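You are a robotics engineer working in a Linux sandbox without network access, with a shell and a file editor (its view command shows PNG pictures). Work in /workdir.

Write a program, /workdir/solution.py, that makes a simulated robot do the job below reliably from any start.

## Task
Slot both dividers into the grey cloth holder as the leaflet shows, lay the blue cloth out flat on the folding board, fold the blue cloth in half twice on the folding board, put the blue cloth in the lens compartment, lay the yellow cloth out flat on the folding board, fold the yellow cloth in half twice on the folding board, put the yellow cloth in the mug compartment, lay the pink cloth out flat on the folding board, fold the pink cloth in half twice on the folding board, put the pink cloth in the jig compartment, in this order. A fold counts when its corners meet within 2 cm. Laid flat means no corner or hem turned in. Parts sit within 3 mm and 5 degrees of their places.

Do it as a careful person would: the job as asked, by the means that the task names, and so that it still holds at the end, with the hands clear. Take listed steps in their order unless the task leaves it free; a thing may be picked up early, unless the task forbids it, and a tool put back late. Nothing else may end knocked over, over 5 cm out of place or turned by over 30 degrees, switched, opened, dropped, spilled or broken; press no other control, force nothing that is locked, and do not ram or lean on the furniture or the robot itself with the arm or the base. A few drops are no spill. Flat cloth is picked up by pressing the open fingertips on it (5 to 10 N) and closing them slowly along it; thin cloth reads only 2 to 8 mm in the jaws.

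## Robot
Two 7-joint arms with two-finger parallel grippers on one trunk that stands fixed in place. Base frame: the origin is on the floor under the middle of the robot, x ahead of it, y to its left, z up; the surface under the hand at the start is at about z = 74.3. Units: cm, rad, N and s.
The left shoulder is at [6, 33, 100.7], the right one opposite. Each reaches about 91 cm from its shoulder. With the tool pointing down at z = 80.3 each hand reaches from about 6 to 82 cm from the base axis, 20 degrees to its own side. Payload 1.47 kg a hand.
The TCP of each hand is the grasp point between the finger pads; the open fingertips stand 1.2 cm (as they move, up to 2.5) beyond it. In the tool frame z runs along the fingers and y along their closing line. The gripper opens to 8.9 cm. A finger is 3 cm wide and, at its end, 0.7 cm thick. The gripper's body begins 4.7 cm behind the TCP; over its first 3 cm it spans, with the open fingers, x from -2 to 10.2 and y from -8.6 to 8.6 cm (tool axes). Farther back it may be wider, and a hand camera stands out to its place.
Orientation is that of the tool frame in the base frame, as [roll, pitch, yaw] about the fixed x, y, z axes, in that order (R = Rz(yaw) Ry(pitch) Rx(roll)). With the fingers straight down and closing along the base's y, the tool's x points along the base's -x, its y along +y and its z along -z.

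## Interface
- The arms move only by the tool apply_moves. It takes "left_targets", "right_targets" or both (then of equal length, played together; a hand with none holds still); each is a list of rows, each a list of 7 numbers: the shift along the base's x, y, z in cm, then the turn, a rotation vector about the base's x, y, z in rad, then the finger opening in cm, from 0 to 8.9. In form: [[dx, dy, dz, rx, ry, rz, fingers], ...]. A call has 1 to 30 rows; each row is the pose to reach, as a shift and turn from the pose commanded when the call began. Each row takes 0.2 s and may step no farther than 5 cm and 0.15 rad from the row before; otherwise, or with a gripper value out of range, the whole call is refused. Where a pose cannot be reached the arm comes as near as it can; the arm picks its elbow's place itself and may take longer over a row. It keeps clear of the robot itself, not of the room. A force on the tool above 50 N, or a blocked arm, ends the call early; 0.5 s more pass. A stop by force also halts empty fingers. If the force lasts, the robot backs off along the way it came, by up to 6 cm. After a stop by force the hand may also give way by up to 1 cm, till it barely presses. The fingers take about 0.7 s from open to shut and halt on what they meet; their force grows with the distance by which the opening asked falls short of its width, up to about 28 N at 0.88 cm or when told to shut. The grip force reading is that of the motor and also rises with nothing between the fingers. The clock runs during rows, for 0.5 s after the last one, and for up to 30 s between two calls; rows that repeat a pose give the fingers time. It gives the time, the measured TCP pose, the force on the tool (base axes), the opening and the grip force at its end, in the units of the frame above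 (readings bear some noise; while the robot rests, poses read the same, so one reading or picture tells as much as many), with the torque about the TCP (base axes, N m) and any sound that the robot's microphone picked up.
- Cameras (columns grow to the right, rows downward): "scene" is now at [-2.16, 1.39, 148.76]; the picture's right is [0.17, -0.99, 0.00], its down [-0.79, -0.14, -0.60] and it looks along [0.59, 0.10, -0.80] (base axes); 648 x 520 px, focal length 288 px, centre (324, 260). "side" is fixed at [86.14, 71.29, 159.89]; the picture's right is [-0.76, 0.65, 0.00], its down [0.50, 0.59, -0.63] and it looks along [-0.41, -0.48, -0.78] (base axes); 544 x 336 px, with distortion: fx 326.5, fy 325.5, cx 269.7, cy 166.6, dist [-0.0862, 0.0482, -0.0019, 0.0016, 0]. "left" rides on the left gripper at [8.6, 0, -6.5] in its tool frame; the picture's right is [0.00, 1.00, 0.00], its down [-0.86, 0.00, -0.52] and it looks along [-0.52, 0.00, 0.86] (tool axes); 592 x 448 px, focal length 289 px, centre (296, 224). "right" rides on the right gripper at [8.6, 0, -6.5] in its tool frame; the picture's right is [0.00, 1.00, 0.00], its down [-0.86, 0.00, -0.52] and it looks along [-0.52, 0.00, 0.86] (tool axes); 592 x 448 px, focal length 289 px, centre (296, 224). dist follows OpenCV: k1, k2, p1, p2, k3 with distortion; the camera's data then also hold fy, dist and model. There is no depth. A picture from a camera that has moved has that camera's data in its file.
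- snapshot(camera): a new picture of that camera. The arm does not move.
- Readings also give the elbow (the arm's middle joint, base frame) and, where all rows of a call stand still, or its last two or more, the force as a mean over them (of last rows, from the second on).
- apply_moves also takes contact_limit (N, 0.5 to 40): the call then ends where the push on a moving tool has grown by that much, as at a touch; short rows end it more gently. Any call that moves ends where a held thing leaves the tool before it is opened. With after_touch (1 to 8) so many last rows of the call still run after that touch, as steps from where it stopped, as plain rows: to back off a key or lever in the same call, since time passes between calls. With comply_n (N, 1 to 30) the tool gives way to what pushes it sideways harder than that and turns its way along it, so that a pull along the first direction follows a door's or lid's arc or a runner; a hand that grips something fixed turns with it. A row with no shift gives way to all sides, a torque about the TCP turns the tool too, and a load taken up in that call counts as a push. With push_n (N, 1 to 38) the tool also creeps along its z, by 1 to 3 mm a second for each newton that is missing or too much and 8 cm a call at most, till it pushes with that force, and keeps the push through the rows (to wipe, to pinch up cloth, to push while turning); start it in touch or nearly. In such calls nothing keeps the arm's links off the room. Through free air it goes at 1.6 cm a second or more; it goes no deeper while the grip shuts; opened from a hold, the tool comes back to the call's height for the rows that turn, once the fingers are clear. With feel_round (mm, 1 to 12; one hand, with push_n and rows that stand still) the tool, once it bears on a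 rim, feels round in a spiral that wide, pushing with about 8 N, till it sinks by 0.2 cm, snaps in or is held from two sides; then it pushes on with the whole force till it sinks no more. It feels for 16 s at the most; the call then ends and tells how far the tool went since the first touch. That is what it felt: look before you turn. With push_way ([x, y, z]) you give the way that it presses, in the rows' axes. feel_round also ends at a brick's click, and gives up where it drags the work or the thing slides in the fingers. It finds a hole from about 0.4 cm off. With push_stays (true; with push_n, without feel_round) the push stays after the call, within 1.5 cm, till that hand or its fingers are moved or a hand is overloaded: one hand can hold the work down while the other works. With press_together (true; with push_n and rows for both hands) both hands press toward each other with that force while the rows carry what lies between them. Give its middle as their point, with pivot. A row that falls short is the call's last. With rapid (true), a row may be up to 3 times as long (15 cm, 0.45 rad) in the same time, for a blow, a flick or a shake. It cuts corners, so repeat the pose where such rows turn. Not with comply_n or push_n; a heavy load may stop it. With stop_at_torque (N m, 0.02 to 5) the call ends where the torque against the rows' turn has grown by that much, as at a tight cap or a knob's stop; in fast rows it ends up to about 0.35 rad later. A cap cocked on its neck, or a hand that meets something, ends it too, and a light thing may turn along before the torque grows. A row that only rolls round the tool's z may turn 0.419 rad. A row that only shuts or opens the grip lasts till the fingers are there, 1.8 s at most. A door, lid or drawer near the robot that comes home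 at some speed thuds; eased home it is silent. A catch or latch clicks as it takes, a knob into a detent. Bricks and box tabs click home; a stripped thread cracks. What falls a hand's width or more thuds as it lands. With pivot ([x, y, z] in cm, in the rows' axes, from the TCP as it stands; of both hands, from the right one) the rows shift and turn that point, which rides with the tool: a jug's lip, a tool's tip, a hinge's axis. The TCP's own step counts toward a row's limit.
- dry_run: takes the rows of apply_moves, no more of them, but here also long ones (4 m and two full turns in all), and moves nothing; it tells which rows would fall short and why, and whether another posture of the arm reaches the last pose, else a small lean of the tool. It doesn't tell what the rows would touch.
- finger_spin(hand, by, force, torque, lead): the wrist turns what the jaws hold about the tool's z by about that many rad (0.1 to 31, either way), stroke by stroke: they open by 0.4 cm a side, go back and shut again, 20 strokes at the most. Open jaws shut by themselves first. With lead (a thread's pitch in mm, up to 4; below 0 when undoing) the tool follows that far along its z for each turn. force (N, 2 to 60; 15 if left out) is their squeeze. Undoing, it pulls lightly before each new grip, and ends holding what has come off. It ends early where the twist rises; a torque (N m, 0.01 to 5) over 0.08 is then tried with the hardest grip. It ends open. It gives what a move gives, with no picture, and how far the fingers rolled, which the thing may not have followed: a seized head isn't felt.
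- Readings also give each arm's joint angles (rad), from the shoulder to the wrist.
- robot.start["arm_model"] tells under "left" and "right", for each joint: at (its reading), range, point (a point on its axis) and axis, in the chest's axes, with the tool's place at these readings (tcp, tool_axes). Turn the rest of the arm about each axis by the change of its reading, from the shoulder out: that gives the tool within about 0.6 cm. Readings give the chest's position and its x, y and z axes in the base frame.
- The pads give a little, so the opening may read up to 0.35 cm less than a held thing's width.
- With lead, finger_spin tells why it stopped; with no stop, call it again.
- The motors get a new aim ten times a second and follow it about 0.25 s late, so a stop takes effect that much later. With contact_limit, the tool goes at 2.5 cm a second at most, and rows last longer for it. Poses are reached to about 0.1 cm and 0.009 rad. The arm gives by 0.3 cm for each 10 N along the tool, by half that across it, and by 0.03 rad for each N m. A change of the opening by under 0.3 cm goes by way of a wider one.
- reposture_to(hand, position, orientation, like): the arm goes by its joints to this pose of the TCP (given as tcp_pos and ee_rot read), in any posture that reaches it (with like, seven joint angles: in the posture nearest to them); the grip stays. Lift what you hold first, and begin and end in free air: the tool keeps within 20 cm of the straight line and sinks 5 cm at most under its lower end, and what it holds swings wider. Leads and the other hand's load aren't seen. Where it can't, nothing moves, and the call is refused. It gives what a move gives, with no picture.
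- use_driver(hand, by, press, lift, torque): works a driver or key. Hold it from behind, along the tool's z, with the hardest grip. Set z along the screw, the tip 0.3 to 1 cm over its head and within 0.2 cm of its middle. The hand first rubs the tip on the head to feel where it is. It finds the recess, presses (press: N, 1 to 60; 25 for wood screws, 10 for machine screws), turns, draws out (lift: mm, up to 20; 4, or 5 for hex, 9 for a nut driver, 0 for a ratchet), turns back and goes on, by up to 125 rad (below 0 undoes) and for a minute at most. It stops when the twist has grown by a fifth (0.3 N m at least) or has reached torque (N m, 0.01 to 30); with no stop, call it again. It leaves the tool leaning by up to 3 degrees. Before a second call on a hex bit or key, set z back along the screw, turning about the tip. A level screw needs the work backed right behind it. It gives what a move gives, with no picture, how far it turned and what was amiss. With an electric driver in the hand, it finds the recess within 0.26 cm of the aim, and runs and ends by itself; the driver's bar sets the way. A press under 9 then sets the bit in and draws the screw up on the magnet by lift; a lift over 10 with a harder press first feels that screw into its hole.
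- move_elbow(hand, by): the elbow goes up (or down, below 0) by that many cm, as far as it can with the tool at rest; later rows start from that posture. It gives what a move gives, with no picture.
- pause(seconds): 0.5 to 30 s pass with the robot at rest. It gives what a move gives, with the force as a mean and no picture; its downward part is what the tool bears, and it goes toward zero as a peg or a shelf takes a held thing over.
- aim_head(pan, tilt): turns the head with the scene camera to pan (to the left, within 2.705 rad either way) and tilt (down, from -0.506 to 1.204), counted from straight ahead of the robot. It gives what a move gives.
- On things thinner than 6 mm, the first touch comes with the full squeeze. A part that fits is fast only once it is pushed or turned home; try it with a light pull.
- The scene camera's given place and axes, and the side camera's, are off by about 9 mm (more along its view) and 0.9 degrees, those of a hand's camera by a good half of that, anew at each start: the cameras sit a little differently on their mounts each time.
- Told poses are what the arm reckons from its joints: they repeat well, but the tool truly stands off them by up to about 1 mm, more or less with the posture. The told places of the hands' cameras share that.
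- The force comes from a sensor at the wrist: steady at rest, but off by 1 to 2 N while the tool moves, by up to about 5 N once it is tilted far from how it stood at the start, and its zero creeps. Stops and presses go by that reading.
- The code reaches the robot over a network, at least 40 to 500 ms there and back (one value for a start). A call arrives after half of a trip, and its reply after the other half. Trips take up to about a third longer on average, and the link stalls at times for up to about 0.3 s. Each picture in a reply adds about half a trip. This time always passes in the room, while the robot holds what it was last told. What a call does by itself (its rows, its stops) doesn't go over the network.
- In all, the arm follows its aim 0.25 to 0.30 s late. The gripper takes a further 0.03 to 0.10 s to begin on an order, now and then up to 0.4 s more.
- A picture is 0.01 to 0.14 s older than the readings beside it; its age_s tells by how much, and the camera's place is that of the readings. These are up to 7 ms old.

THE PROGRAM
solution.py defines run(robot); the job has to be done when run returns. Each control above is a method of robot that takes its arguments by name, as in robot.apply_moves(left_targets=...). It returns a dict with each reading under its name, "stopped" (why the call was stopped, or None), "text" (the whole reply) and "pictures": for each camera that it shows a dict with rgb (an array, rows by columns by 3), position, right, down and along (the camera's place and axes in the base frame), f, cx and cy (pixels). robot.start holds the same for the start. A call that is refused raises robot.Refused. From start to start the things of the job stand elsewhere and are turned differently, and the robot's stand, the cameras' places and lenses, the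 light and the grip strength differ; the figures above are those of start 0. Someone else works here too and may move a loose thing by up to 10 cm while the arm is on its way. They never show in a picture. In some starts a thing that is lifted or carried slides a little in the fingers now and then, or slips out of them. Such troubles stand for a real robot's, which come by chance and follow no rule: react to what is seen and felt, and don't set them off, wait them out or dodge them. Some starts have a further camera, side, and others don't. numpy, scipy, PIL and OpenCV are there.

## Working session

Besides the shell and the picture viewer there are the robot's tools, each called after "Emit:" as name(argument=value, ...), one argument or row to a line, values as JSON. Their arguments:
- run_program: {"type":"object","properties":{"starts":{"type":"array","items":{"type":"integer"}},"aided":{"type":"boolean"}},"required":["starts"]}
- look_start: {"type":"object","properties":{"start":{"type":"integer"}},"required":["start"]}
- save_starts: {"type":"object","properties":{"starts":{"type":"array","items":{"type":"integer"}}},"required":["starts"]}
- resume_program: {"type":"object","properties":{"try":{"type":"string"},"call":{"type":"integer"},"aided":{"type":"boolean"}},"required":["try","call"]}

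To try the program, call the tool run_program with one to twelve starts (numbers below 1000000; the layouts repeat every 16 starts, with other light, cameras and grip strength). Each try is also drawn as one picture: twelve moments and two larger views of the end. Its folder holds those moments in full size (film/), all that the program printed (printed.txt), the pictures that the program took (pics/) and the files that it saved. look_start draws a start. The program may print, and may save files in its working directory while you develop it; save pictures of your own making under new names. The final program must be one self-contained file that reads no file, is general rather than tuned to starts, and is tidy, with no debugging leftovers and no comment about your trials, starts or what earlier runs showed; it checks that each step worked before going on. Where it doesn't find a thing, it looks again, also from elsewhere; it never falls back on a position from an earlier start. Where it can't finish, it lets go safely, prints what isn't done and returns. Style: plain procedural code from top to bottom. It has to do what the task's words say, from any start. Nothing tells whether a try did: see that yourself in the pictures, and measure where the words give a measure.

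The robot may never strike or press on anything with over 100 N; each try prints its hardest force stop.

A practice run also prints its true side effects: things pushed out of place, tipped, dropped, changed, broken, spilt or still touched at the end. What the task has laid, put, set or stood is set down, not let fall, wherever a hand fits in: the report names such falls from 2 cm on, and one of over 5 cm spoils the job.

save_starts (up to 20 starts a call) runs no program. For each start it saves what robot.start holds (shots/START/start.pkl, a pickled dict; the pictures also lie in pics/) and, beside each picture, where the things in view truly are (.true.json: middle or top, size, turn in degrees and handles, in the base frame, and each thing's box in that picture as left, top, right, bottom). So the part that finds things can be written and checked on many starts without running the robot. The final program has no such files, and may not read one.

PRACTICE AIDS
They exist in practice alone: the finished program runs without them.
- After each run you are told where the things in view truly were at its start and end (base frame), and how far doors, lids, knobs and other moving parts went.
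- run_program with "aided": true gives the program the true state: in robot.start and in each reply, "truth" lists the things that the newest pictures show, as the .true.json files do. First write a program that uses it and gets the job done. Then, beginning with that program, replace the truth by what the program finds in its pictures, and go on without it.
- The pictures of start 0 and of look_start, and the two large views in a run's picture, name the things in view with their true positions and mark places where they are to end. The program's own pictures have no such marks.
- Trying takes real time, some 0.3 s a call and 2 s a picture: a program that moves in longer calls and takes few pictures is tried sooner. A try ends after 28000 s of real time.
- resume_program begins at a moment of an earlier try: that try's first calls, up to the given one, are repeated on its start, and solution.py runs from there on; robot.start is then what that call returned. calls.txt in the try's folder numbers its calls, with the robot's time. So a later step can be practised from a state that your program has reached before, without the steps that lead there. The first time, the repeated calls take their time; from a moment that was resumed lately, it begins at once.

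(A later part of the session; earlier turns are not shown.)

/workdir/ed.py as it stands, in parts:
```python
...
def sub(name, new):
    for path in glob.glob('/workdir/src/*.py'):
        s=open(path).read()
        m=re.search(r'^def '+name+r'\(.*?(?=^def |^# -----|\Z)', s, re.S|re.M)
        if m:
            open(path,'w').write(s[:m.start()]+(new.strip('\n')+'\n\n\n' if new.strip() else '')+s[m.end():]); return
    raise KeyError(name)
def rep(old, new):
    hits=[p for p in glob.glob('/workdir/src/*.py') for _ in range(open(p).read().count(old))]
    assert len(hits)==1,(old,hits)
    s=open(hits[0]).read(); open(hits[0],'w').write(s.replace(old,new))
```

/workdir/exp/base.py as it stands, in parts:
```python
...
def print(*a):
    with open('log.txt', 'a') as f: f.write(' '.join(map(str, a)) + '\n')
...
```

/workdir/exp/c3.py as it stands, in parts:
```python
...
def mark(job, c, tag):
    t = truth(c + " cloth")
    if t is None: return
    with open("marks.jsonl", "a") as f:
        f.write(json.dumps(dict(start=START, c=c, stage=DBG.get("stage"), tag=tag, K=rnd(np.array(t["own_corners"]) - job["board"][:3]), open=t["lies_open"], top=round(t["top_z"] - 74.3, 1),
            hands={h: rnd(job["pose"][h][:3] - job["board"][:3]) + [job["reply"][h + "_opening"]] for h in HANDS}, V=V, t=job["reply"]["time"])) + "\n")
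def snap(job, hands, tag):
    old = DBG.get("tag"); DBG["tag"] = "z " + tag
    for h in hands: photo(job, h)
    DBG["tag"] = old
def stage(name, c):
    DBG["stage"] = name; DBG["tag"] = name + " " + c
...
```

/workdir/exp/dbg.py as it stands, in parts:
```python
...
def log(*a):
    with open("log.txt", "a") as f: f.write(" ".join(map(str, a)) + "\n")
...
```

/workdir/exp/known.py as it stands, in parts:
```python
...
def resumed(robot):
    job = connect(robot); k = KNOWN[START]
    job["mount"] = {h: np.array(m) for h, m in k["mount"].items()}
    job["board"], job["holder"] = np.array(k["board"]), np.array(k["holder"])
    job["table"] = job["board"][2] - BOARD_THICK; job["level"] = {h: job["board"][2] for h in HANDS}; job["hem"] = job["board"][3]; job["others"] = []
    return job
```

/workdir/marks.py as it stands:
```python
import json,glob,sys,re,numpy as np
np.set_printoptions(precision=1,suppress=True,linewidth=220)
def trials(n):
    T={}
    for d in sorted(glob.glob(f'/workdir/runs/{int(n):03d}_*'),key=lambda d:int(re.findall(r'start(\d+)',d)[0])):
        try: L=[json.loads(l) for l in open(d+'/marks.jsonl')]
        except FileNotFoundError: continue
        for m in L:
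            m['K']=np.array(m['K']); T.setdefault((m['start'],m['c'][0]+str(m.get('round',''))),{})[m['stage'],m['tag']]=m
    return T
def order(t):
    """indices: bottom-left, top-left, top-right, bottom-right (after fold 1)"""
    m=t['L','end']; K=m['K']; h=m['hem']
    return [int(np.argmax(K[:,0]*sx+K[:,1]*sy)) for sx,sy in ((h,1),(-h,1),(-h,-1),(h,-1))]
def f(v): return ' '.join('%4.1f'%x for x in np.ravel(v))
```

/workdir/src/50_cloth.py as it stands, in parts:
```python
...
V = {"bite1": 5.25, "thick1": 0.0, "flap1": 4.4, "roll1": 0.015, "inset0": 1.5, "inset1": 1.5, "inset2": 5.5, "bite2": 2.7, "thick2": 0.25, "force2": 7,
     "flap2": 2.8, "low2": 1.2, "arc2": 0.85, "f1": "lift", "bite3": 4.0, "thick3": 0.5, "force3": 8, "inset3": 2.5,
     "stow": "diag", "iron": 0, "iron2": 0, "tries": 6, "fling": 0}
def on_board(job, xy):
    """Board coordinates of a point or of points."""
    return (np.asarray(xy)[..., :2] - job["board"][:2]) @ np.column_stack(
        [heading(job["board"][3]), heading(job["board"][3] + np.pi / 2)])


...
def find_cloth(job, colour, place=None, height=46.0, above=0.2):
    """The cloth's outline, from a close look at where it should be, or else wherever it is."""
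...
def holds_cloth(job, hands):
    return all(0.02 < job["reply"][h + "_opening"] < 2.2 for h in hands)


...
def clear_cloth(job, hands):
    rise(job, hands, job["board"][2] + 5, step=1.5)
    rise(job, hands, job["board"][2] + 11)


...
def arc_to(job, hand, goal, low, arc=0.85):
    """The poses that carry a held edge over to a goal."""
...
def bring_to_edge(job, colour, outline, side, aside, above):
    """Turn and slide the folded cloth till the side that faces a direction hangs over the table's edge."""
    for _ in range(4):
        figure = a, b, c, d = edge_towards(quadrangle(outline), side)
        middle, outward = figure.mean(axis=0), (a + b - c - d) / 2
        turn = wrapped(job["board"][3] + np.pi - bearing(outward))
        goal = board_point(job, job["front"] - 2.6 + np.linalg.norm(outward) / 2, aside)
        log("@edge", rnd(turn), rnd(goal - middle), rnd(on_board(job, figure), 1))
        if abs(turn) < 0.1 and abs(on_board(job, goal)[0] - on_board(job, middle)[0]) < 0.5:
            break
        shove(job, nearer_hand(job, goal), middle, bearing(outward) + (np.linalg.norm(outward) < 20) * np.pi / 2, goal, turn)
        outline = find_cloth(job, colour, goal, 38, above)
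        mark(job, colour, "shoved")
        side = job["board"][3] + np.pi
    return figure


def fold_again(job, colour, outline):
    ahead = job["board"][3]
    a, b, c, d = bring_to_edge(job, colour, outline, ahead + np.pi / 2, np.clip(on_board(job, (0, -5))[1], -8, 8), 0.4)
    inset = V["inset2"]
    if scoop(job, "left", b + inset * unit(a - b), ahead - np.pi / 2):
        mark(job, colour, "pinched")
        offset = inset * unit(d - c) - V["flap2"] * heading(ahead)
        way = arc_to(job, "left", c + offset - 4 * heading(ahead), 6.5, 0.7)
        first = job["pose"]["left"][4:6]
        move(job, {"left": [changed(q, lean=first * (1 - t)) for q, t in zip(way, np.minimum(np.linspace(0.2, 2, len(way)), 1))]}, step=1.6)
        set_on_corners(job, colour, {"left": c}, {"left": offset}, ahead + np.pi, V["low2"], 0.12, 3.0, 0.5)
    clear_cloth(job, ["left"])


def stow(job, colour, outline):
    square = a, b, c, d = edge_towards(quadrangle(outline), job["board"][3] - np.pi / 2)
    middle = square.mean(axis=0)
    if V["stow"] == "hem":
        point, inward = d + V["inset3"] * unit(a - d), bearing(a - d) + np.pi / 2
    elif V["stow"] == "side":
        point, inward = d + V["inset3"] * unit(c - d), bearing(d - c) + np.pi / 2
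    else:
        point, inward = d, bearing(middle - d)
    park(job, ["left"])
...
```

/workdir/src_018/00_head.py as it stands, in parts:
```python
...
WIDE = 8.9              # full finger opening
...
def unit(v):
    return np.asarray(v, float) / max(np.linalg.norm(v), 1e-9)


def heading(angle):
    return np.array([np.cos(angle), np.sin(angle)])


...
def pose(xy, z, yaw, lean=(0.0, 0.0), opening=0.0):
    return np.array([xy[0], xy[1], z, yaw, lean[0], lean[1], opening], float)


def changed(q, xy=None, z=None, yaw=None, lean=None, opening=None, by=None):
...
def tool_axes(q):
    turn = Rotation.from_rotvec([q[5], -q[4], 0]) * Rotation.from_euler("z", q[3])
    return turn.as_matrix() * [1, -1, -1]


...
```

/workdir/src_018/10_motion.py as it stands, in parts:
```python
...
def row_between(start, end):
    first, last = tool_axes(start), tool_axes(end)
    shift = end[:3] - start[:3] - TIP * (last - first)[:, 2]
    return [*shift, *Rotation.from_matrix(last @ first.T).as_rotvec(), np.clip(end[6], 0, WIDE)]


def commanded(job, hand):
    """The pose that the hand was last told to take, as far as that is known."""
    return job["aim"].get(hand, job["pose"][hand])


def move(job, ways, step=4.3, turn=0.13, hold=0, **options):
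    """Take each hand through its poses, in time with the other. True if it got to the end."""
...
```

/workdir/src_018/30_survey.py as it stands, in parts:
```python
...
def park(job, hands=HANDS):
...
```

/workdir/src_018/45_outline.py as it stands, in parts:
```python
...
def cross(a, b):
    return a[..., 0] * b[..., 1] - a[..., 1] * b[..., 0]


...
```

```bash
cd /workdir && cat src/40_dividers.py; cat exp/c3.py exp/e13.py exp/e11.py mk.sh ed.py
```

```text
# ---------------------------------------------------------------- dividers

def find_divider(view, colour, z, slack):
    """The middle and yaw of a divider's top edge, if it is seen whole near this height, or None."""
    points = level_grid(view["eye"][:2] - (40, 95), view["eye"][:2] + 95, z, 3)
    strength = colourfulness(view, colour) / (0.55 if colour == "orange" else 0.3)
    strength = cv2.morphologyEx(strength, cv2.MORPH_CLOSE, np.ones((5, 5)))
    for outline in patches(resample(view, strength, points)[0] > 1, 100):
        rough = points[outline[:, 1], outline[:, 0], :2]
        short, long = sorted(cv2.minAreaRect(rough.astype(np.float32))[1])
        if short > 8 or abs(long - DIVIDER_LENGTH) > slack + 3:
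            continue
        fine = level_grid(rough.min(axis=0) - 1, rough.max(axis=0) + 1, z, 20)
        outline = patches(resample(view, strength, fine)[0] > 1, 0)[0]
        edge = fine[outline[:, 1], outline[:, 0], :2] - view["eye"][:2]
        along = np.linalg.svd(edge - edge.mean(axis=0), full_matrices=False)[2][0]
        away = np.array([-along[1], along[0]])
        away *= np.sign(edge.mean(axis=0) @ away)
        u, v = edge @ along, edge @ away
        far = (v > v.mean()) & (np.abs(u - u.mean()) < 13)
        for limit in (0.4, 0.2, 0.1):
            line = np.polyfit(u[far], v[far], 1)
            off = np.abs(np.polyval(line, u) - v)
            far = off < max(limit * slack, np.percentile(off, 5))
        ends = u[off < 0.4 * slack]
        if far.sum() < 400 or abs(np.ptp(ends) - DIVIDER_LENGTH) > slack:
            continue
        mid = (ends.min() + ends.max()) / 2
        middle = view["eye"][:2] + mid * along + (np.polyval(line, mid) - DIVIDER_THICK / 2) * away
        return np.array([*middle, z, bearing(along + line[0] * away)])
    return None


def divider_view(job, hand, frame):
    """A close look at a divider, from a little before its face."""
    facing = wrapped(frame[3] + np.pi / 2, azimuth(job, hand, frame), np.pi)
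    return look_at(job, hand, frame[:3] - np.append(5 * heading(facing), 0), 30, facing, 0.17 * heading(facing))


def edge_grip(top, yaw, offset, lean, pitch=0.0):
    """The pose that holds an upright divider by its top edge, some way back from its middle."""
    along = np.append(heading(yaw), 0)
    axes = Rotation.from_rotvec(pitch * along).as_matrix() @ tool_axes(pose(top, 0, yaw, lean * along))
    return pose_of(top[:3] - offset * along - [0, 0, 2.6 - lean], axes, yaw, 0)


def plan_divider(job, frame, seat):
    """Hand, grip and seated pose for a divider, with the hand as upright as its reach allows."""
    def comfortable(hand, q):
        return 21 < stretch(job, hand, q) < ARM_LENGTH - 1.2 and abs(q[3] - azimuth(job, hand, q)) < 2.5

    def yaws(hand, place):
        ahead = azimuth(job, hand, place)
        return sorted((wrapped(place[3] + flip, ahead) for flip in (0, np.pi)), key=lambda yaw: abs(yaw - ahead))

    holds = itertools.product(HANDS, (3.5, 5, 6.5, 8, 9.5), np.arange(0, 0.61, 0.1), np.arange(-8, 9) * 0.03)
    for hand, offset, lean, pitch in sorted(holds, key=lambda h: 3 * SIDE[h[0]] + h[1] / 6 + 2 * h[2] + 90 * h[3] ** 2):
        pairs = itertools.product(yaws(hand, frame), yaws(hand, seat))
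        for yaw, seat_yaw in sorted(pairs, key=lambda pair: round(abs(pair[0] - pair[1]) / 1.5)):
            grip, seated = edge_grip(frame, yaw, offset, lean, pitch), edge_grip(seat, seat_yaw, offset, lean)
            if comfortable(hand, grip) and comfortable(hand, dipped(seated, seat, DIP, 0)):
                return hand, grip, seated
    raise Unfinished("it stands out of reach")


def holds_divider(job, hand):
    return abs(job["reply"][hand + "_opening"] - DIVIDER_THICK) < 0.25


def dipped(q, seat, tilt, depth):
    """A seated pose, raised and tipped so that the divider's near end is this deep under the rim."""
    along = np.append(heading(q[3]), 0)
    corner = seat[:3] - DIVIDER_LENGTH / 2 * along - [0, 0, DIVIDER_HEIGHT]
    turn = Rotation.from_rotvec(tilt * np.cross(along, [0, 0, 1]))
    tip = corner + turn.apply(q[:3] - corner) + [0, 0, DIVIDER_HEIGHT - depth]
    return pose_of(tip, turn.as_matrix() @ tool_axes(q), q[3], 0)


def fetch_divider(job, hand, grip, seated, seat):
    """Pick the divider up and bring it over its slots. True if it is still held there."""
    park(job, [OTHER[hand]])
    ready = changed(grip, opening=2.4)
    move(job, {hand: [changed(ready, by=(*-4 * heading(azimuth(job, hand, grip)), 11)), changed(ready, by=(0, 0, 4))]})
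    if not move(job, {hand: ready}, step=1, contact_limit=6):
        return False
    set_fingers(job, [hand], 0, 3)
    if not holds_divider(job, hand):
        return False
    move(job, {hand: changed(grip, by=(0, 0, 2.5))}, step=0.8)
    along = heading(seated[3])
    offset, lean = (seat - seated[:4])[:2] @ along, seated[4:6] @ along
    over = [edge_grip(seat + [0, 0, 6.5, 0], yaw, offset, lean) for yaw in np.linspace(grip[3], seated[3], 6)]
    move(job, {hand: [changed(grip, z=over[0][2]), *over]}, step=3.5)
    return holds_divider(job, hand)


def pitching_torque(job, hand):
    """The torque on the hand that would turn a held divider in its own plane."""
    return np.array(job["reply"][hand + "_ft_torque"]) @ tool_axes(job["pose"][hand])[:, 1]


def insert_divider(job, hand, seated, seat):
    """Dip the near end into its slot, keep it against the wall and lower the far end into the other."""
    back = -np.append(heading(seated[3]), 0)
    first = changed(dipped(seated, seat, DIP, 1.1), by=-0.3 * back)
    move(job, {hand: changed(first, by=(0, 0, 2.2))}, step=0.7, hold=2)
    free = pitching_torque(job, hand)
    move(job, {hand: first}, step=0.5, hold=2)
    if abs(pitching_torque(job, hand) - free) > 0.24:
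        return False
    if move(job, {hand: changed(first, by=1.2 * back)}, step=0.06, contact_limit=3):
        return False
    shift = (job["pose"][hand] - first)[:3] @ back - 0.3
    level = changed(dipped(seated, seat, 0, 1.3), by=(shift + 0.12) * back)
    move(job, {hand: level}, step=0.2, turn=0.012, push_n=3, push_way=back.tolist())
    level = changed(job["pose"][hand], by=-0.06 * back)
    move(job, {hand: changed(level, z=seated[2] - 0.3)}, step=0.3, comply_n=1.5, contact_limit=12)
    return holds_divider(job, hand) and job["pose"][hand][2] < seated[2] + 0.9


def let_divider_go(job, hand):
    set_fingers(job, [hand], 2.4, 3)
    rise(job, [hand], job["pose"][hand][2] + 4, step=1.5)


def stand_on_board(job, hand, seated, seat):
    """Stand the held divider on the folding board, from where it can be picked up anew."""
    along = heading(seated[3])
    offset, lean = (seat - seated[:4])[:2] @ along, seated[4:6] @ along
    yaw = wrapped(job["board"][3] + np.pi / 2, azimuth(job, hand, job["board"]), np.pi)
    rise(job, [hand], seated[2] + 9, step=0.8)
    way = [edge_grip(seat + [0, 0, 9, 0], a, offset, lean) for a in np.linspace(seated[3], yaw, 6)]
    stood = edge_grip(job["board"] + [0, 0, DIVIDER_HEIGHT, 0], yaw, offset, lean)
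    move(job, {hand: [*way, changed(stood, by=(0, 0, 9)), changed(stood, by=(0, 0, 3))]})
    touch_down(job, hand, stood[2] - 1, force=9)


def pressed_home(job, seat):
    """Press on both ends of a divider. True if they are both level with the holder's rim."""
    yaw = wrapped(seat[3] + np.pi / 2, azimuth(job, "right", seat), np.pi)
    rise(job, ["right"], seat[2] + 6)
    for end in (-13, 13):
        over = within_reach(job, "right", pose(seat[:2] + end * heading(seat[3]), seat[2] + 6, yaw))
        move(job, {"right": [over, changed(over, z=seat[2] + 1.2)]})
        top = touch_down(job, "right", seat[2] - 0.7, force=8)
        rise(job, ["right"], seat[2] + 6)
        if top is None or top > seat[2] + 0.22:
            return False
    return True


def sits_in_slots(job, colour, seat):
    frame = find_divider(divider_view(job, "right", seat), colour, seat[2], 1.5)
    if frame is None:
        return False
    askew = abs(wrapped(frame[3] - seat[3], 0, np.pi)) * DIVIDER_LENGTH / 2
    return abs(into_frame(seat, frame[:3])[1]) + askew < 0.55 and pressed_home(job, frame)


def locate_divider(job, colour):
    """Where a divider stands, from a close look, or None."""
    top = job["board"][2] + DIVIDER_HEIGHT

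    def finder(view):
        return find_divider(view, colour, top, 5)

    park(job)
    frame = head_search(job, finder)
    if frame is None:
        places = from_frame(job["board"], [[16, 0, 0], [16, -20, 0], [16, 20, 0]])
        frame = hand_search(job, finder, [*places, job["holder"][:3]])
    for _ in range(3):
        if frame is None:
            break
        view = divider_view(job, "right", frame)
        close = find_divider(view, colour, top, 1.5)
        if close is not None and np.linalg.norm((close - frame)[:2]) < 5:
            return close
        frame = finder(view)
    return None


def slot_divider(job, colour):
    home = job["holder"] + [0, 0, 0, SLOTS[colour]]
    home[2] = job["level"]["right"] + HOLDER_FLOOR + DIVIDER_HEIGHT
    for aside, askew in ((0, 0), (0, 0), (0, 1), (0, -1), (1, 0), (-1, 0), (0, 0), (0, 0)):
        frame = locate_divider(job, colour)
        if frame is None:
            continue
        seat = home + [*0.25 * aside * heading(home[3] + np.pi / 2), 0, 0.015 * askew]
        hand, grip, seated = plan_divider(job, frame, seat)
        inserted = fetch_divider(job, hand, grip, seated, seat) and insert_divider(job, hand, seated, seat)
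        if not inserted and holds_divider(job, hand):
            stand_on_board(job, hand, seated, seat)
        let_divider_go(job, hand)
        rise(job, [hand], home[2] + 8)
        if inserted:
            park(job, ["left"])
            if sits_in_slots(job, colour, seat):
                return
    raise Unfinished("it would not go into its slots")


import os, json
START = int(os.getcwd().split("start")[-1].split("_")[0]) if "start" in os.getcwd() else 0
def mark(job, c, tag):
    t = truth(c + " cloth")
    if t is None: return
    with open("marks.jsonl", "a") as f:
        f.write(json.dumps(dict(start=START, c=c, stage=DBG.get("stage"), tag=tag, K=rnd(np.array(t["own_corners"]) - job["board"][:3]), open=t["lies_open"], top=round(t["top_z"] - 74.3, 1),
            hands={h: rnd(job["pose"][h][:3] - job["board"][:3]) + [job["reply"][h + "_opening"]] for h in HANDS}, V=V, t=job["reply"]["time"])) + "\n")
def snap(job, hands, tag):
    old = DBG.get("tag"); DBG["tag"] = "z " + tag
    for h in hands: photo(job, h)
    DBG["tag"] = old
def stage(name, c):
    DBG["stage"] = name; DBG["tag"] = name + " " + c
def closeup(job, hand, c, xy, tag):
    old = DBG.get("tag"); DBG["tag"] = "c " + tag + " " + c
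    look_at(job, hand, [*xy, job["board"][2]], 19)
    DBG["tag"] = old
def corners(c): return np.array(truth(c + " cloth")["own_corners"])[:, :2]
def run(robot):
    job = resumed(robot); b = job["board"]; c = "blue"; job["front"] = -19.0
    stage("F1", c); o = find_cloth(job, c, b[:2] - [5, 0], 38, 0.5); mark(job, c, "end")
    stage("F2", c); fold_again(job, c, o)
    o = find_cloth(job, c, job["pose"]["left"][:2] - [4, 0], 30, 0.8); mark(job, c, "end")
def run(robot):
    job = connect(robot); survey(job); b = job["board"]; DBG["joints"] = 1
    for n, c in enumerate(LABELS):
        k = START % 12; i = 3 * k + n
        r = np.random.RandomState(5)
        def pick(*xs): return xs[r.permutation(36)[i] % len(xs)]
        V.update(inset0=pick(1.5, 4.5, 4.5), dwell=pick(1, 3, 9), f1=pick("mid", "hook"), inset1=pick(3.5, 5.0),
                 bite2=pick(3.0, 4.0), thick2=pick(0.27, 0.37), force2=pick(6, 14),
                 stow=pick(0, 0, 1), bite3=pick(4.5, 6.0), thick3=pick(0.55, 0.75), force3=pick(6, 14))
        log("@" + c, job["reply"]["time"])
        try:
            stage("L", c); o = lay_out(job, c, None)
        except Unfinished as e:
            log("@FAIL", e); o = find_cloth(job, c, b[:2])
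        try:
            mark(job, c, "end")
            stage("F1", c); fold_once(job, c, o)
            o = find_cloth(job, c, b[:2], 38, 0.5); mark(job, c, "end")
            stage("F2", c); fold_again(job, c, o)
            o = find_cloth(job, c, middle_of(o) + [0, 6.5], 30, 0.8); mark(job, c, "end")
            stage("S", c); stow(job, c, o)
            o = find_cloth(job, c, from_frame(job["holder"], LABELS[c])[:2], 30, 0.8); mark(job, c, "end")
            if holder_gap(job, middle_of(o)) > 0: break
        except Unfinished as e: log("@FAIL", e); break
#!/bin/bash
cd /workdir; cat $(ls src/*.py | grep -v 99_) exp/dbg.py "$@" > solution.py; python3 -m py_compile solution.py; date
import re,glob
def sub(name, new):
    for path in glob.glob('/workdir/src/*.py'):
        s=open(path).read()
        m=re.search(r'^def '+name+r'\(.*?(?=^def |^# -----|\Z)', s, re.S|re.M)
        if m:
            open(path,'w').write(s[:m.start()]+(new.strip('\n')+'\n\n\n' if new.strip() else '')+s[m.end():]); return
    raise KeyError(name)
def rep(old, new):
    hits=[p for p in glob.glob('/workdir/src/*.py') for _ in range(open(p).read().count(old))]
    assert len(hits)==1,(old,hits)
    s=open(hits[0]).read(); open(hits[0],'w').write(s.replace(old,new))
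```

```bash
cd /workdir && cat exp/dbg.py; head -c 900 exp/known.py; echo; cat mk.py; cat > exp/e14.py <<'E'
def run(robot):
    job = resumed(robot); b = job["board"]; c = "blue"; job["front"] = -19.0
    park(job, ["right"])
    def low(x, y, z, r, w, p=0):
        return pose((x + w / 2 * np.cos(r), y), z + w / 2 * np.sin(r), -np.pi / 2, (r, -p), w)
    move(job, {"left": low(24, -5, 86, 0.5, 6.5)}, hold=3)
    first = True
    for y, p in ((-5, 0), (-13, 0), (-22, 0), (-22, 0.2)):
        for r in (0.3, 0.5, 0.7, 0.85, 1.0):
            out = []
            for x in ((18, 19.3, 20.5, 23, 25.5) if y == -5 else (20.5,)):
                zs = [82] + list(np.arange(77, 68.5, -0.3))
                rows = [row_between(job["pose"]["left"], low(x, y, z, r, 6.5, p)) for z in zs]
                t = robot.dry_run(left_targets=np.array(rows).tolist())
                if first: print({k: (v if k != "pictures" else None) for k, v in t.items()}); first = False
                log("@", y, p, r, x, t["text"][:330])
E
./mk.sh exp/c3.py exp/known.py exp/e14.py
```

```text
import time, pickle, builtins
def log(*a):
    with open("log.txt", "a") as f: f.write(" ".join(map(str, a)) + "\n")
def rnd(a, n=2): return np.round(np.asarray(a, float), n).tolist()
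DBG = {"n": 0, "truth": None, "calls": 0}
_send = send
def send(job, rows, **options):
    import inspect
    t = time.time()
    r = _send(job, rows, **options)
    DBG["truth"] = r.get("truth") or DBG["truth"]; DBG["calls"] += 1
    who = ">".join([f.function for f in inspect.stack(0)[1:5] if f.function not in ("move", "g", "<module>", "_run_code", "_run_module_as_main")][:2][::-1])
    s = f"  #{DBG['calls']} [{who}] t={r['time']}"
    for h in rows:
        s += f" | {h[0]} {rnd(job['pose'][h][:6])} F={r[h+'_wrist_force']} o={r[h+'_opening']} g={r[h+'_grasp_force']}"
        if DBG.get("joints"): s += f" T={r[h+'_ft_torque']} j={rnd(r[h+'_joint angles'])}"
    extra = [l[:170] for l in r["text"].split("\n") if not l.startswith(("time", "stops so far", "left_", "right_", "chest", "head pan", "left joints", "right joints"))]
    extra = ["TOUCH" if "changed by as much as was asked" in e else "!! " + e for e in extra]
    log(s, *extra)
    if DBG.get('show'): show(DBG['show'])
    return r
_photo = photo
def photo(job, camera):
    r = job["robot"].snapshot(camera=camera); DBG["calls"] += 1
    p = dict(r["pictures"][camera], camera=camera)
    DBG["truth"] = r.get("truth") or DBG["truth"]
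    DBG["n"] += 1
    p["id"] = DBG["n"]
    d = dict(p, truth=r.get("truth"), mount={h: m.copy() for h, m in job["mount"].items()}, pose={h: q.copy() for h, q in job["pose"].items()}, tag=DBG.get("tag"),
             known={k: job[k] for k in ("board", "holder", "shoulder", "tint") if k in job})
    d["rgb"] = cv2.imencode(".png", p["rgb"])[1]
    pickle.dump(d, open(f"p{DBG['n']:03d}.pkl", "wb"))
    log(f"  #{DBG['calls']} photo p{DBG['n']:03d} {camera} {DBG.get('tag')}")
    return p
def truth(name):
    T = DBG["truth"]
    for t in (T["things"] if isinstance(T, dict) else T or []):
        if t["name"] == name: return t
def show(name):
    t = truth(name)
    log("   TRUTH", name, None if t is None else {k: t[k] for k in t if k not in ("name", "box", "size")})
def short(r):
    if isinstance(r, np.ndarray): return rnd(r) if r.size < 20 else r.shape
    if isinstance(r, (float, np.floating)): return round(float(r), 2)
    if isinstance(r, np.bool_): return bool(r)
    if isinstance(r, (tuple, list)): return [short(x) for x in r[:6]]
    if isinstance(r, dict): return "view" if "rgb" in r else "job" if "robot" in r else {k: short(x) for k, x in r.items()}
    return r
def traced(*names):
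    for name in names:
        def wrap(f, name):
            def g(*a, **k):
                old = DBG.get("tag"); DBG["tag"] = name
                try: r = f(*a, **k)
                finally: DBG["tag"] = old
                log("@" + name, *[x for x in a if isinstance(x, str)], "->", str(short(r)).replace(",", "").replace("'", "")[:300]); return r
            return g
        globals()[name] = wrap(globals()[name], name)
def layout():
    return int(np.argmin(np.linalg.norm(np.array([[50.0, 13.5, 42.8, 45.5], [50.0, -1.5, 42.3, 26.6], [40.0, -21.5, 33.3, 11.3], [50.0, 13.5, 42.8, 45.9], [45.0, -6.5, 35.3, 20.9], [45.0, 3.5, 35.7, 30.3], [50.0, 3.5, 42.0, 37.3], [45.0, -1.5, 37.6, 30.0], [45.0, 3.5, 39.4, 35.0], [45.0, 3.5, 37.0, 34.0], [45.0, 3.5, 38.0, 36.1], [45.0, 3.5, 36.4, 34.9], [50.0, 13.5, 40.8, 45.5], [40.0, -31.5, 34.0, 3.1], [50.0, 8.5, 44.8, 41.0], [55.0, 3.5, 50.0, 34.2]]) - (truth("folding board")["top"][:2] + truth("blue cloth")["centre"][:2]), axis=1)))
KNOWN = {0: {'mount': {'left': [0.697151587343072, 0.28374218416565966, 0.3162566623681538, -0.010721029255780544, -0.0072013026499484056, -0.0008085654558097695], 'right': [-0.16104739481980665, -0.2984203303363047, 0.2668038509915802, 0.0021112500410294566, -0.0052181998048849735, 0.004565260794651256]}, 'board': [50.01886963230148, 13.36128425078979, 74.33002343320584, -0.00042160463110884266], 'holder': [52.5131463502847, -23.558354642778173, 74.48198162670649, 0.00025886232556887655]}, 1: {'mount': {'left': [0.18040544291718522, -0.03463359834156407, 0.19011265710295536, -0.006111303013592346, -0.0009747549762792904, 0.003954771818990797], 'right': [0.01573946891171695, -0.23325371418124474, 0.4232172556176569, -0.00033753694348325565, -0.0035613759880376993, 0.003026099500223632]}, 'board': [50.07820686249079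, -1.5697064225550215, 74.2850143592401, -0.0021000659930533695], 'holder'
from marks import *
# mk.py run : all marks
for d in sorted(glob.glob(f'runs/{int(sys.argv[1]):03d}_*')):
    if len(sys.argv)>2 and d.split('start')[-1]!=sys.argv[2][:-1]: continue
    for l in open(d+'/marks.jsonl'):
        m=json.loads(l)
        if len(sys.argv)>2 and m['c'][0]!=sys.argv[2][-1]: continue
        print('%-2s %-7s'%(m['stage'],m['tag']),' |'.join(f(k) for k in m['K']),m['top'],*([' H',f(m['hands']['left']),f(m['hands']['right'])] if m['tag'] in('pinched','held') else [m['V'].get('seen_left'),m['V'].get('seen_right')] if m['tag']=='servo' else []))
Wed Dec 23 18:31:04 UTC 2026
```

Emit:
resume_program(
  try="020_start2",
  call=112,
  aided=true,
)

```text
start 2: the program ran to its end; ended at 239 s after 41 calls; force stops 0; side effects: none; picture: runs/023_start2/film.png
truly, at the start (base frame, cm): green divider middle [59.0, -21.5, 76.6], turned -90.0 degrees; orange divider middle [63.0, -21.5, 76.6], turned -90.0 degrees; blue cloth middle [33.3, 11.3, 75.5], its own corners [[40.1, 2.5, 77.0], [45.5, 19.4, 74.2], [25.6, 20.7, 74.1], [27.1, 0.8, 74.3]], 44% lying open; folding board top [40.0, -21.5, 74.3], turned 90.0 degrees; lens compartment top [33.9, -49.9, 74.4], turned 90.0 degrees; yellow cloth middle [44.8, 8.5, 75.5], its own corners [[39.1, -0.5, 74.1], [48.6, -0.4, 74.1], [50.0, 15.8, 74.1], [39.6, 14.1, 74.1]], 31% lying open; mug compartment top [33.9, -67.1, 74.4], turned 90.0 degrees; pink cloth middle [63.1, 11.5, 74.2], its own corners [[75.2, -3.1, 74.1], [77.8, 22.6, 74.2], [51.7, 25.6, 74.1], [49.7, 0.0, 76.1]], 100% lying open; jig compartment top [51.1, -49.9, 74.4], turned 90.0 degrees; leaflet middle [75.1, -25.8, 87.3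], turned -92.0 degrees
truly, at the end (base frame, cm): green divider middle [59.0, -21.5, 76.6], turned -90.0 degrees; orange divider middle [63.0, -21.5, 76.6], turned -90.0 degrees; blue cloth middle [33.2, -22.9, 74.6], its own corners [[25.6, -35.5, 74.4], [27.2, -10.1, 75.4], [28.1, -10.8, 74.6], [27.3, -34.4, 75.4]], 52% lying open; folding board top [40.0, -21.5, 74.3], turned 90.0 degrees; lens compartment top [33.9, -49.9, 74.4], turned 90.0 degrees; yellow cloth middle [44.7, 8.0, 75.4], its own corners [[44.3, -1.5, 74.1], [48.8, -0.4, 74.1], [50.1, 16.1, 74.1], [38.2, 12.1, 74.2]], 32% lying open; mug compartment top [33.9, -67.1, 74.4], turned 90.0 degrees; pink cloth middle [63.1, 11.5, 74.1], its own corners [[75.2, -3.1, 74.1], [77.8, 22.6, 74.2], [51.7, 25.6, 74.1], [49.9, 0.0, 76.2]], 100% lying open; jig compartment top [51.1, -49.9, 74.4], turned 90.0 degrees
{'stopped': None, 'text': "left hand would fall short: row 15, 16, 17, 18, 19, 20, 21, 22, 23, 24, 25, 26, 27, 28, 29, 30 (row 15: the arm would meet the robot's body; short by 0.4 cm and 0.0 rad; no clear posture reaches the last pose from here)", 'left hand would fall short': "row 15, 16, 17, 18, 19, 20, 21, 22, 23, 24, 25, 26, 27, 28, 29, 30 (row 15: the arm would meet the robot's body; short by 0.4 cm and 0.0 rad; no clear posture reaches the last pose from here)", 'truth': [{'name': 'green divider', 'centre': [59.0, -21.5, 76.6], 'size': [33.8, 0.4, 4.5], 'yaw': -90.0, 'tilt': 0, 'foot_top_z': [74.4, 78.9]}, {'name': 'orange divider', 'centre': [63.0, -21.5, 76.6], 'size': [33.8, 0.4, 4.5], 'yaw': -90.0, 'tilt': 0, 'foot_top_z': [74.4, 78.9]}, {'name': 'blue cloth', 'centre': [33.2, -22.9, 74.6], 'corners': [[25.6, -35.5, 74.4], [38.8, -36.0, 74.4], [39.7, -9.8, 74.5], [27.2, -10.1, 75.4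]], 'top_z': 75.9, 'own_corners': [[25.6, -35.5, 74.4], [27.2, -10.1, 75.4], [28.1, -10.8, 74.6], [27.3, -34.4, 75.4]], 'lies_open': 0.52}, {'name': 'folding board', 'top': [40.0, -21.5, 74.3], 'size': [32.0, 32.0], 'yaw': 90.0}, {'name': 'lens compartment', 'top': [33.9, -49.9, 74.4], 'size': [16.6, 16.6], 'yaw': 90.0}, {'name': 'yellow cloth', 'centre': [44.7, 8.0, 75.4], 'corners': [[38.2, 12.1, 74.2], [40.8, -1.1, 75.1], [50.0, 0.6, 76.8], [49.5, 17.2, 74.8]], 'top_z': 78.5, 'own_corners': [[44.3, -1.5, 74.1], [48.8, -0.4, 74.1], [50.1, 16.1, 74.1], [38.2, 12.1, 74.2]], 'lies_open': 0.32}, {'name': 'mug compartment', 'top': [33.9, -67.1, 74.4], 'size': [16.6, 16.6], 'yaw': 90.0}, {'name': 'pink cloth', 'centre': [63.1, 11.5, 74.1], 'corners': [[49.9, 0.0, 76.2], [75.2, -3.1, 74.1], [77.8, 22.6, 74.2], [51.7, 25.6, 74.1]], 'top_z': 76.4, 'own_corners': [[75.2, -3.1, 74.1], [77.8, 22.6, 74.2], [51.7, 25.6, 74.1], [49.9, 0.0, 76.2]], 'lies_open': 1.0}, {'name': 'jig compartment', 'top': [51.1, -49.9, 74.4], 'size': [16.6, 16.6], 'yaw': 90.0}], 'pictures': None}
```

```bash
cd /workdir && python3 - <<'E'
import re
for l in open('runs/023_start2/log.txt'):
    if l.startswith('@'):
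        p=l.split()
        m=re.search(r'row (\d+)',l); why=re.search(r'\(row \d+: ([^;]*)',l)
        print(p[1:5], round(77-0.3*(int(m.group(1))-2),1) if m else 'ok', why.group(1)[-25:] if why else '')
E
```

```text
['-5', '0', '0.3', '18'] 73.1 uld meet the robot's body
['-5', '0', '0.3', '19.3'] 69.8 uld meet the robot's body
['-5', '0', '0.3', '20.5'] 69.2 uld meet the robot's body
['-5', '0', '0.3', '23'] ok 
['-5', '0', '0.3', '25.5'] ok 
['-5', '0', '0.5', '18'] 73.4 uld meet the robot's body
['-5', '0', '0.5', '19.3'] 71.3 uld meet the robot's body
['-5', '0', '0.5', '20.5'] 70.4 uld meet the robot's body
['-5', '0', '0.5', '23'] 69.5 uld meet the robot's body
['-5', '0', '0.5', '25.5'] ok 
['-5', '0', '0.7', '18'] 74.0 uld meet the robot's body
['-5', '0', '0.7', '19.3'] 72.5 uld meet the robot's body
['-5', '0', '0.7', '20.5'] 71.3 uld meet the robot's body
['-5', '0', '0.7', '23'] 71.0 uld meet the robot's body
['-5', '0', '0.7', '25.5'] ok 
['-5', '0', '0.85', '18'] 74.0 uld meet the robot's body
['-5', '0', '0.85', '19.3'] 73.1 uld meet the robot's body
['-5', '0', '0.85', '20.5'] 72.2 uld meet the robot's body
['-5', '0', '0.85', '23'] 72.2 uld meet the robot's body
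['-5', '0', '0.85', '25.5'] 71.9 uld meet the robot's body
['-5', '0', '1.0', '18'] 74.3 uld meet the robot's body
['-5', '0', '1.0', '19.3'] 73.7 uld meet the robot's body
['-5', '0', '1.0', '20.5'] 73.7 uld meet the robot's body
['-5', '0', '1.0', '23'] 73.7 uld meet the robot's body
['-5', '0', '1.0', '25.5'] 73.4 uld meet the robot's body
['-13', '0', '0.3', '20.5'] 69.2 uld meet the robot's body
['-13', '0', '0.5', '20.5'] 70.4 uld meet the robot's body
['-13', '0', '0.7', '20.5'] 71.3 uld meet the robot's body
['-13', '0', '0.85', '20.5'] 72.2 uld meet the robot's body
['-13', '0', '1.0', '20.5'] 73.7 uld meet the robot's body
['-22', '0', '0.3', '20.5'] 77.3  would meet the other arm
['-22', '0', '0.5', '20.5'] 77.3  would meet the other arm
['-22', '0', '0.7', '20.5'] 77.3  would meet the other arm
['-22', '0', '0.85', '20.5'] 77.3 uld meet the robot's body
['-22', '0', '1.0', '20.5'] 77.3 uld meet the robot's body
['-22', '0.2', '0.3', '20.5'] 69.5 uld meet the robot's body
['-22', '0.2', '0.5', '20.5'] 77.3  would meet the other arm
['-22', '0.2', '0.7', '20.5'] 77.3  would meet the other arm
['-22', '0.2', '0.85', '20.5'] 72.5 uld meet the robot's body
['-22', '0.2', '1.0', '20.5'] 77.0 uld meet the robot's body
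```

View /workdir/runs/023_start2/film.png

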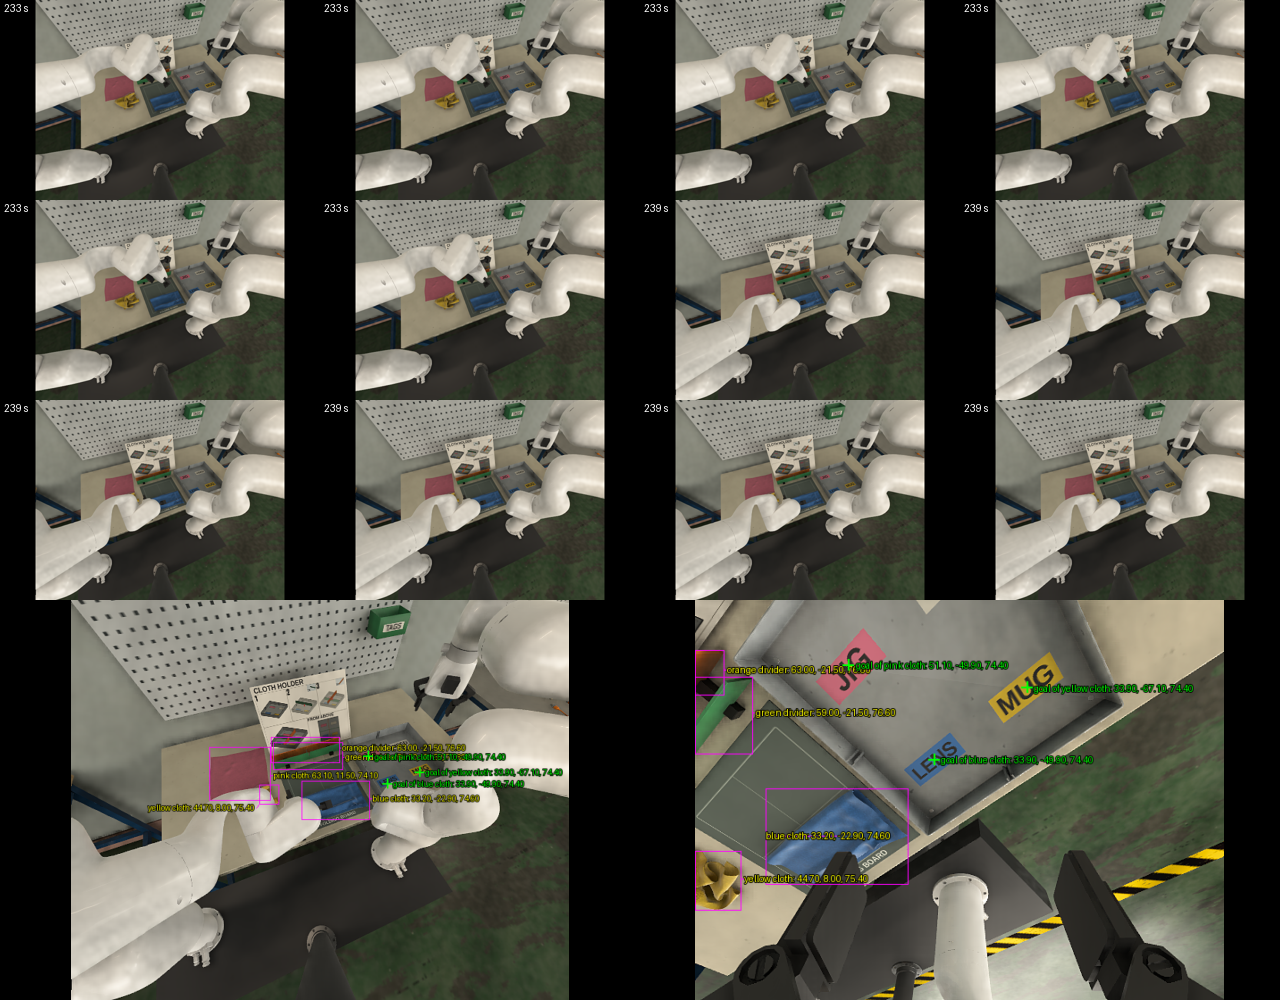

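```bash
cd /workdir
python3 - <<'E'
from ed import *
sub('scoop','''
def scoop(job, hand, point, yaw, roll=0.62, pitch=0.0):
    """Grip the cloth flat where it hangs over the table's edge: one finger lifts it from below, the other shuts on it."""
    ahead = heading(job["board"][3])
    over = job["front"] - on_board(job, point)[0]
    lean = roll * ahead + pitch * heading(job["board"][3] - np.pi / 2)

    def lower_tip_at(x, z, opening):
        return pose(point + (over + x + opening / 2 * np.cos(roll)) * ahead,
                    job["table"] + z + opening / 2 * np.sin(roll), yaw, lean, opening)

    low = -(over - 0.1) / np.tan(roll)
    wide = min((1.2 - low) / np.sin(roll), WIDE)
    move(job, {hand: [lower_tip_at(-over - 0.4, 8, wide), lower_tip_at(-over - 0.4, 3, wide)]}, hold=1)
    snap(job, [hand], "a")
    move(job, {hand: [lower_tip_at(-over - 0.9, 1.2, wide), lower_tip_at(-over - 0.4, 0, wide), lower_tip_at(-0.5, low, wide)]},
         step=0.5, contact_limit=8)
    snap(job, [hand], "b")
    move(job, {hand: [lower_tip_at(-0.4, 0.7, wide), lower_tip_at(0.3, 1.0, wide)]}, step=0.5, contact_limit=8)
    snap(job, [hand], "c")
    move(job, {hand: lower_tip_at(0.5, 1.2, 0)}, step=0.4, hold=2)
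    snap(job, [hand], "d")
    return holds_cloth(job, [hand])
''')
rep('job["front"] - 2.6 +','job["front"] - 2.0 +')
sub('fold_again','''
def fold_again(job, colour, outline):
    ahead = job["board"][3]
    a, b, c, d = bring_to_edge(job, colour, outline, ahead + np.pi / 2, np.clip(on_board(job, (0, -5))[1], -8, 8), 0.4)
    inset = V["inset2"]
    if scoop(job, "left", b + inset * unit(a - b), ahead - np.pi / 2):
        mark(job, colour, "pinched")
        goal = c + inset * unit(d - c) - V["flap2"] * heading(ahead)
        way = arc_to(job, "left", goal, V["low2"], V["arc2"])
        leans = np.linspace(job["pose"]["left"][4:6], -V["lean2"] * heading(ahead), len(way) + 1)[1:]
        way = [changed(q, lean=lean) for q, lean in zip(way, leans)]
        for part in (way[:4], way[4:8], way[8:10], way[10:]):
            move(job, {"left": part}, step=1.6)
            snap(job, ["left"], "arc"); mark(job, colour, "held")
        q = commanded(job, "left")
        down = tool_axes(q)[:, 2]
        up = np.cross(down, tool_axes(q)[:, 0]); up *= np.sign(up[2])
        move(job, {"left": changed(q, opening=2.4, by=1.2 * up)}, step=0.3, hold=2)
        snap(job, ["left"], "open"); mark(job, colour, "opened")
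        move(job, {"left": changed(q, opening=2.4, by=1.2 * up + np.append(4 * heading(ahead), 1))}, step=0.8)
        snap(job, ["left"], "out"); mark(job, colour, "out")
    clear_cloth(job, ["left"])
''')
E
cat > exp/e13.py <<'E'
def run(robot):
    job = resumed(robot); b = job["board"]; c = "blue"; job["front"] = -19.0
    V.update(flap2=2.2, low2=1.8, lean2=0.6, arc2=0.85)
    stage("F1", c); o = find_cloth(job, c, b[:2] - [5, 0], 38, 0.5); mark(job, c, "end")
    stage("F2", c); fold_again(job, c, o)
    o = find_cloth(job, c, job["pose"]["left"][:2] - [8, 0], 30, 0.8); mark(job, c, "end")
E
./mk.sh exp/c3.py exp/known.py exp/e13.py; cat all.py
```

```text
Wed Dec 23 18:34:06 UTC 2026
from off import *
# all.py dir cols scale [tagregex]
ims=[label(np.ascontiguousarray(np.clip(255*(p['rgb'][...,::-1]/255.)**0.8,0,255).astype(np.uint8)),f"{p['id']} {p['tag']}") for d in glob.glob('runs/'+sys.argv[1]+'*') for p in loadall(d) if p['camera']!='scene' and re.search(sys.argv[4] if len(sys.argv)>4 else '',p['tag'] or '')]
mont(ims,'view/a.png',int(sys.argv[2]),float(sys.argv[3]))
```

Emit:
resume_program(
  try="020_start2",
  call=112,
  aided=true,
)

```text
start 2: the program ran to its end; ended at 285 s after 35 calls; force stops 0; side effects: none; picture: runs/024_start2/film.png
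truly, at the start (base frame, cm): green divider middle [59.0, -21.5, 76.6], turned -90.0 degrees; orange divider middle [63.0, -21.5, 76.6], turned -90.0 degrees; blue cloth middle [33.3, 11.3, 75.5], its own corners [[40.1, 2.5, 77.0], [45.5, 19.4, 74.2], [25.6, 20.7, 74.1], [27.1, 0.8, 74.3]], 44% lying open; folding board top [40.0, -21.5, 74.3], turned 90.0 degrees; lens compartment top [33.9, -49.9, 74.4], turned 90.0 degrees; yellow cloth middle [44.8, 8.5, 75.5], its own corners [[39.1, -0.5, 74.1], [48.6, -0.4, 74.1], [50.0, 15.8, 74.1], [39.6, 14.1, 74.1]], 31% lying open; mug compartment top [33.9, -67.1, 74.4], turned 90.0 degrees; pink cloth middle [63.1, 11.5, 74.2], its own corners [[75.2, -3.1, 74.1], [77.8, 22.6, 74.2], [51.7, 25.6, 74.1], [49.7, 0.0, 76.1]], 100% lying open; jig compartment top [51.1, -49.9, 74.4], turned 90.0 degrees; leaflet middle [75.1, -25.8, 87.3], turned -92.0 degrees
truly, at the end (base frame, cm): green divider middle [59.0, -21.5, 76.6], turned -90.0 degrees; orange divider middle [63.0, -21.5, 76.6], turned -90.0 degrees; blue cloth middle [38.5, -13.4, 75.0], its own corners [[44.7, -20.3, 74.4], [43.5, -20.4, 74.4], [43.7, -19.6, 74.9], [44.1, -18.5, 75.1]], 27% lying open; folding board top [40.0, -21.5, 74.3], turned 90.0 degrees; lens compartment top [33.9, -49.9, 74.4], turned 90.0 degrees; yellow cloth middle [44.7, 8.0, 75.4], its own corners [[44.3, -1.5, 74.1], [48.8, -0.4, 74.1], [50.1, 16.1, 74.1], [38.2, 12.1, 74.2]], 32% lying open; mug compartment top [33.9, -67.1, 74.4], turned 90.0 degrees; pink cloth middle [63.1, 11.5, 74.1], its own corners [[75.2, -3.1, 74.1], [77.8, 22.6, 74.2], [51.7, 25.6, 74.1], [49.9, 0.0, 76.2]], 100% lying open; jig compartment top [51.1, -49.9, 74.4], turned 90.0 degrees
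```

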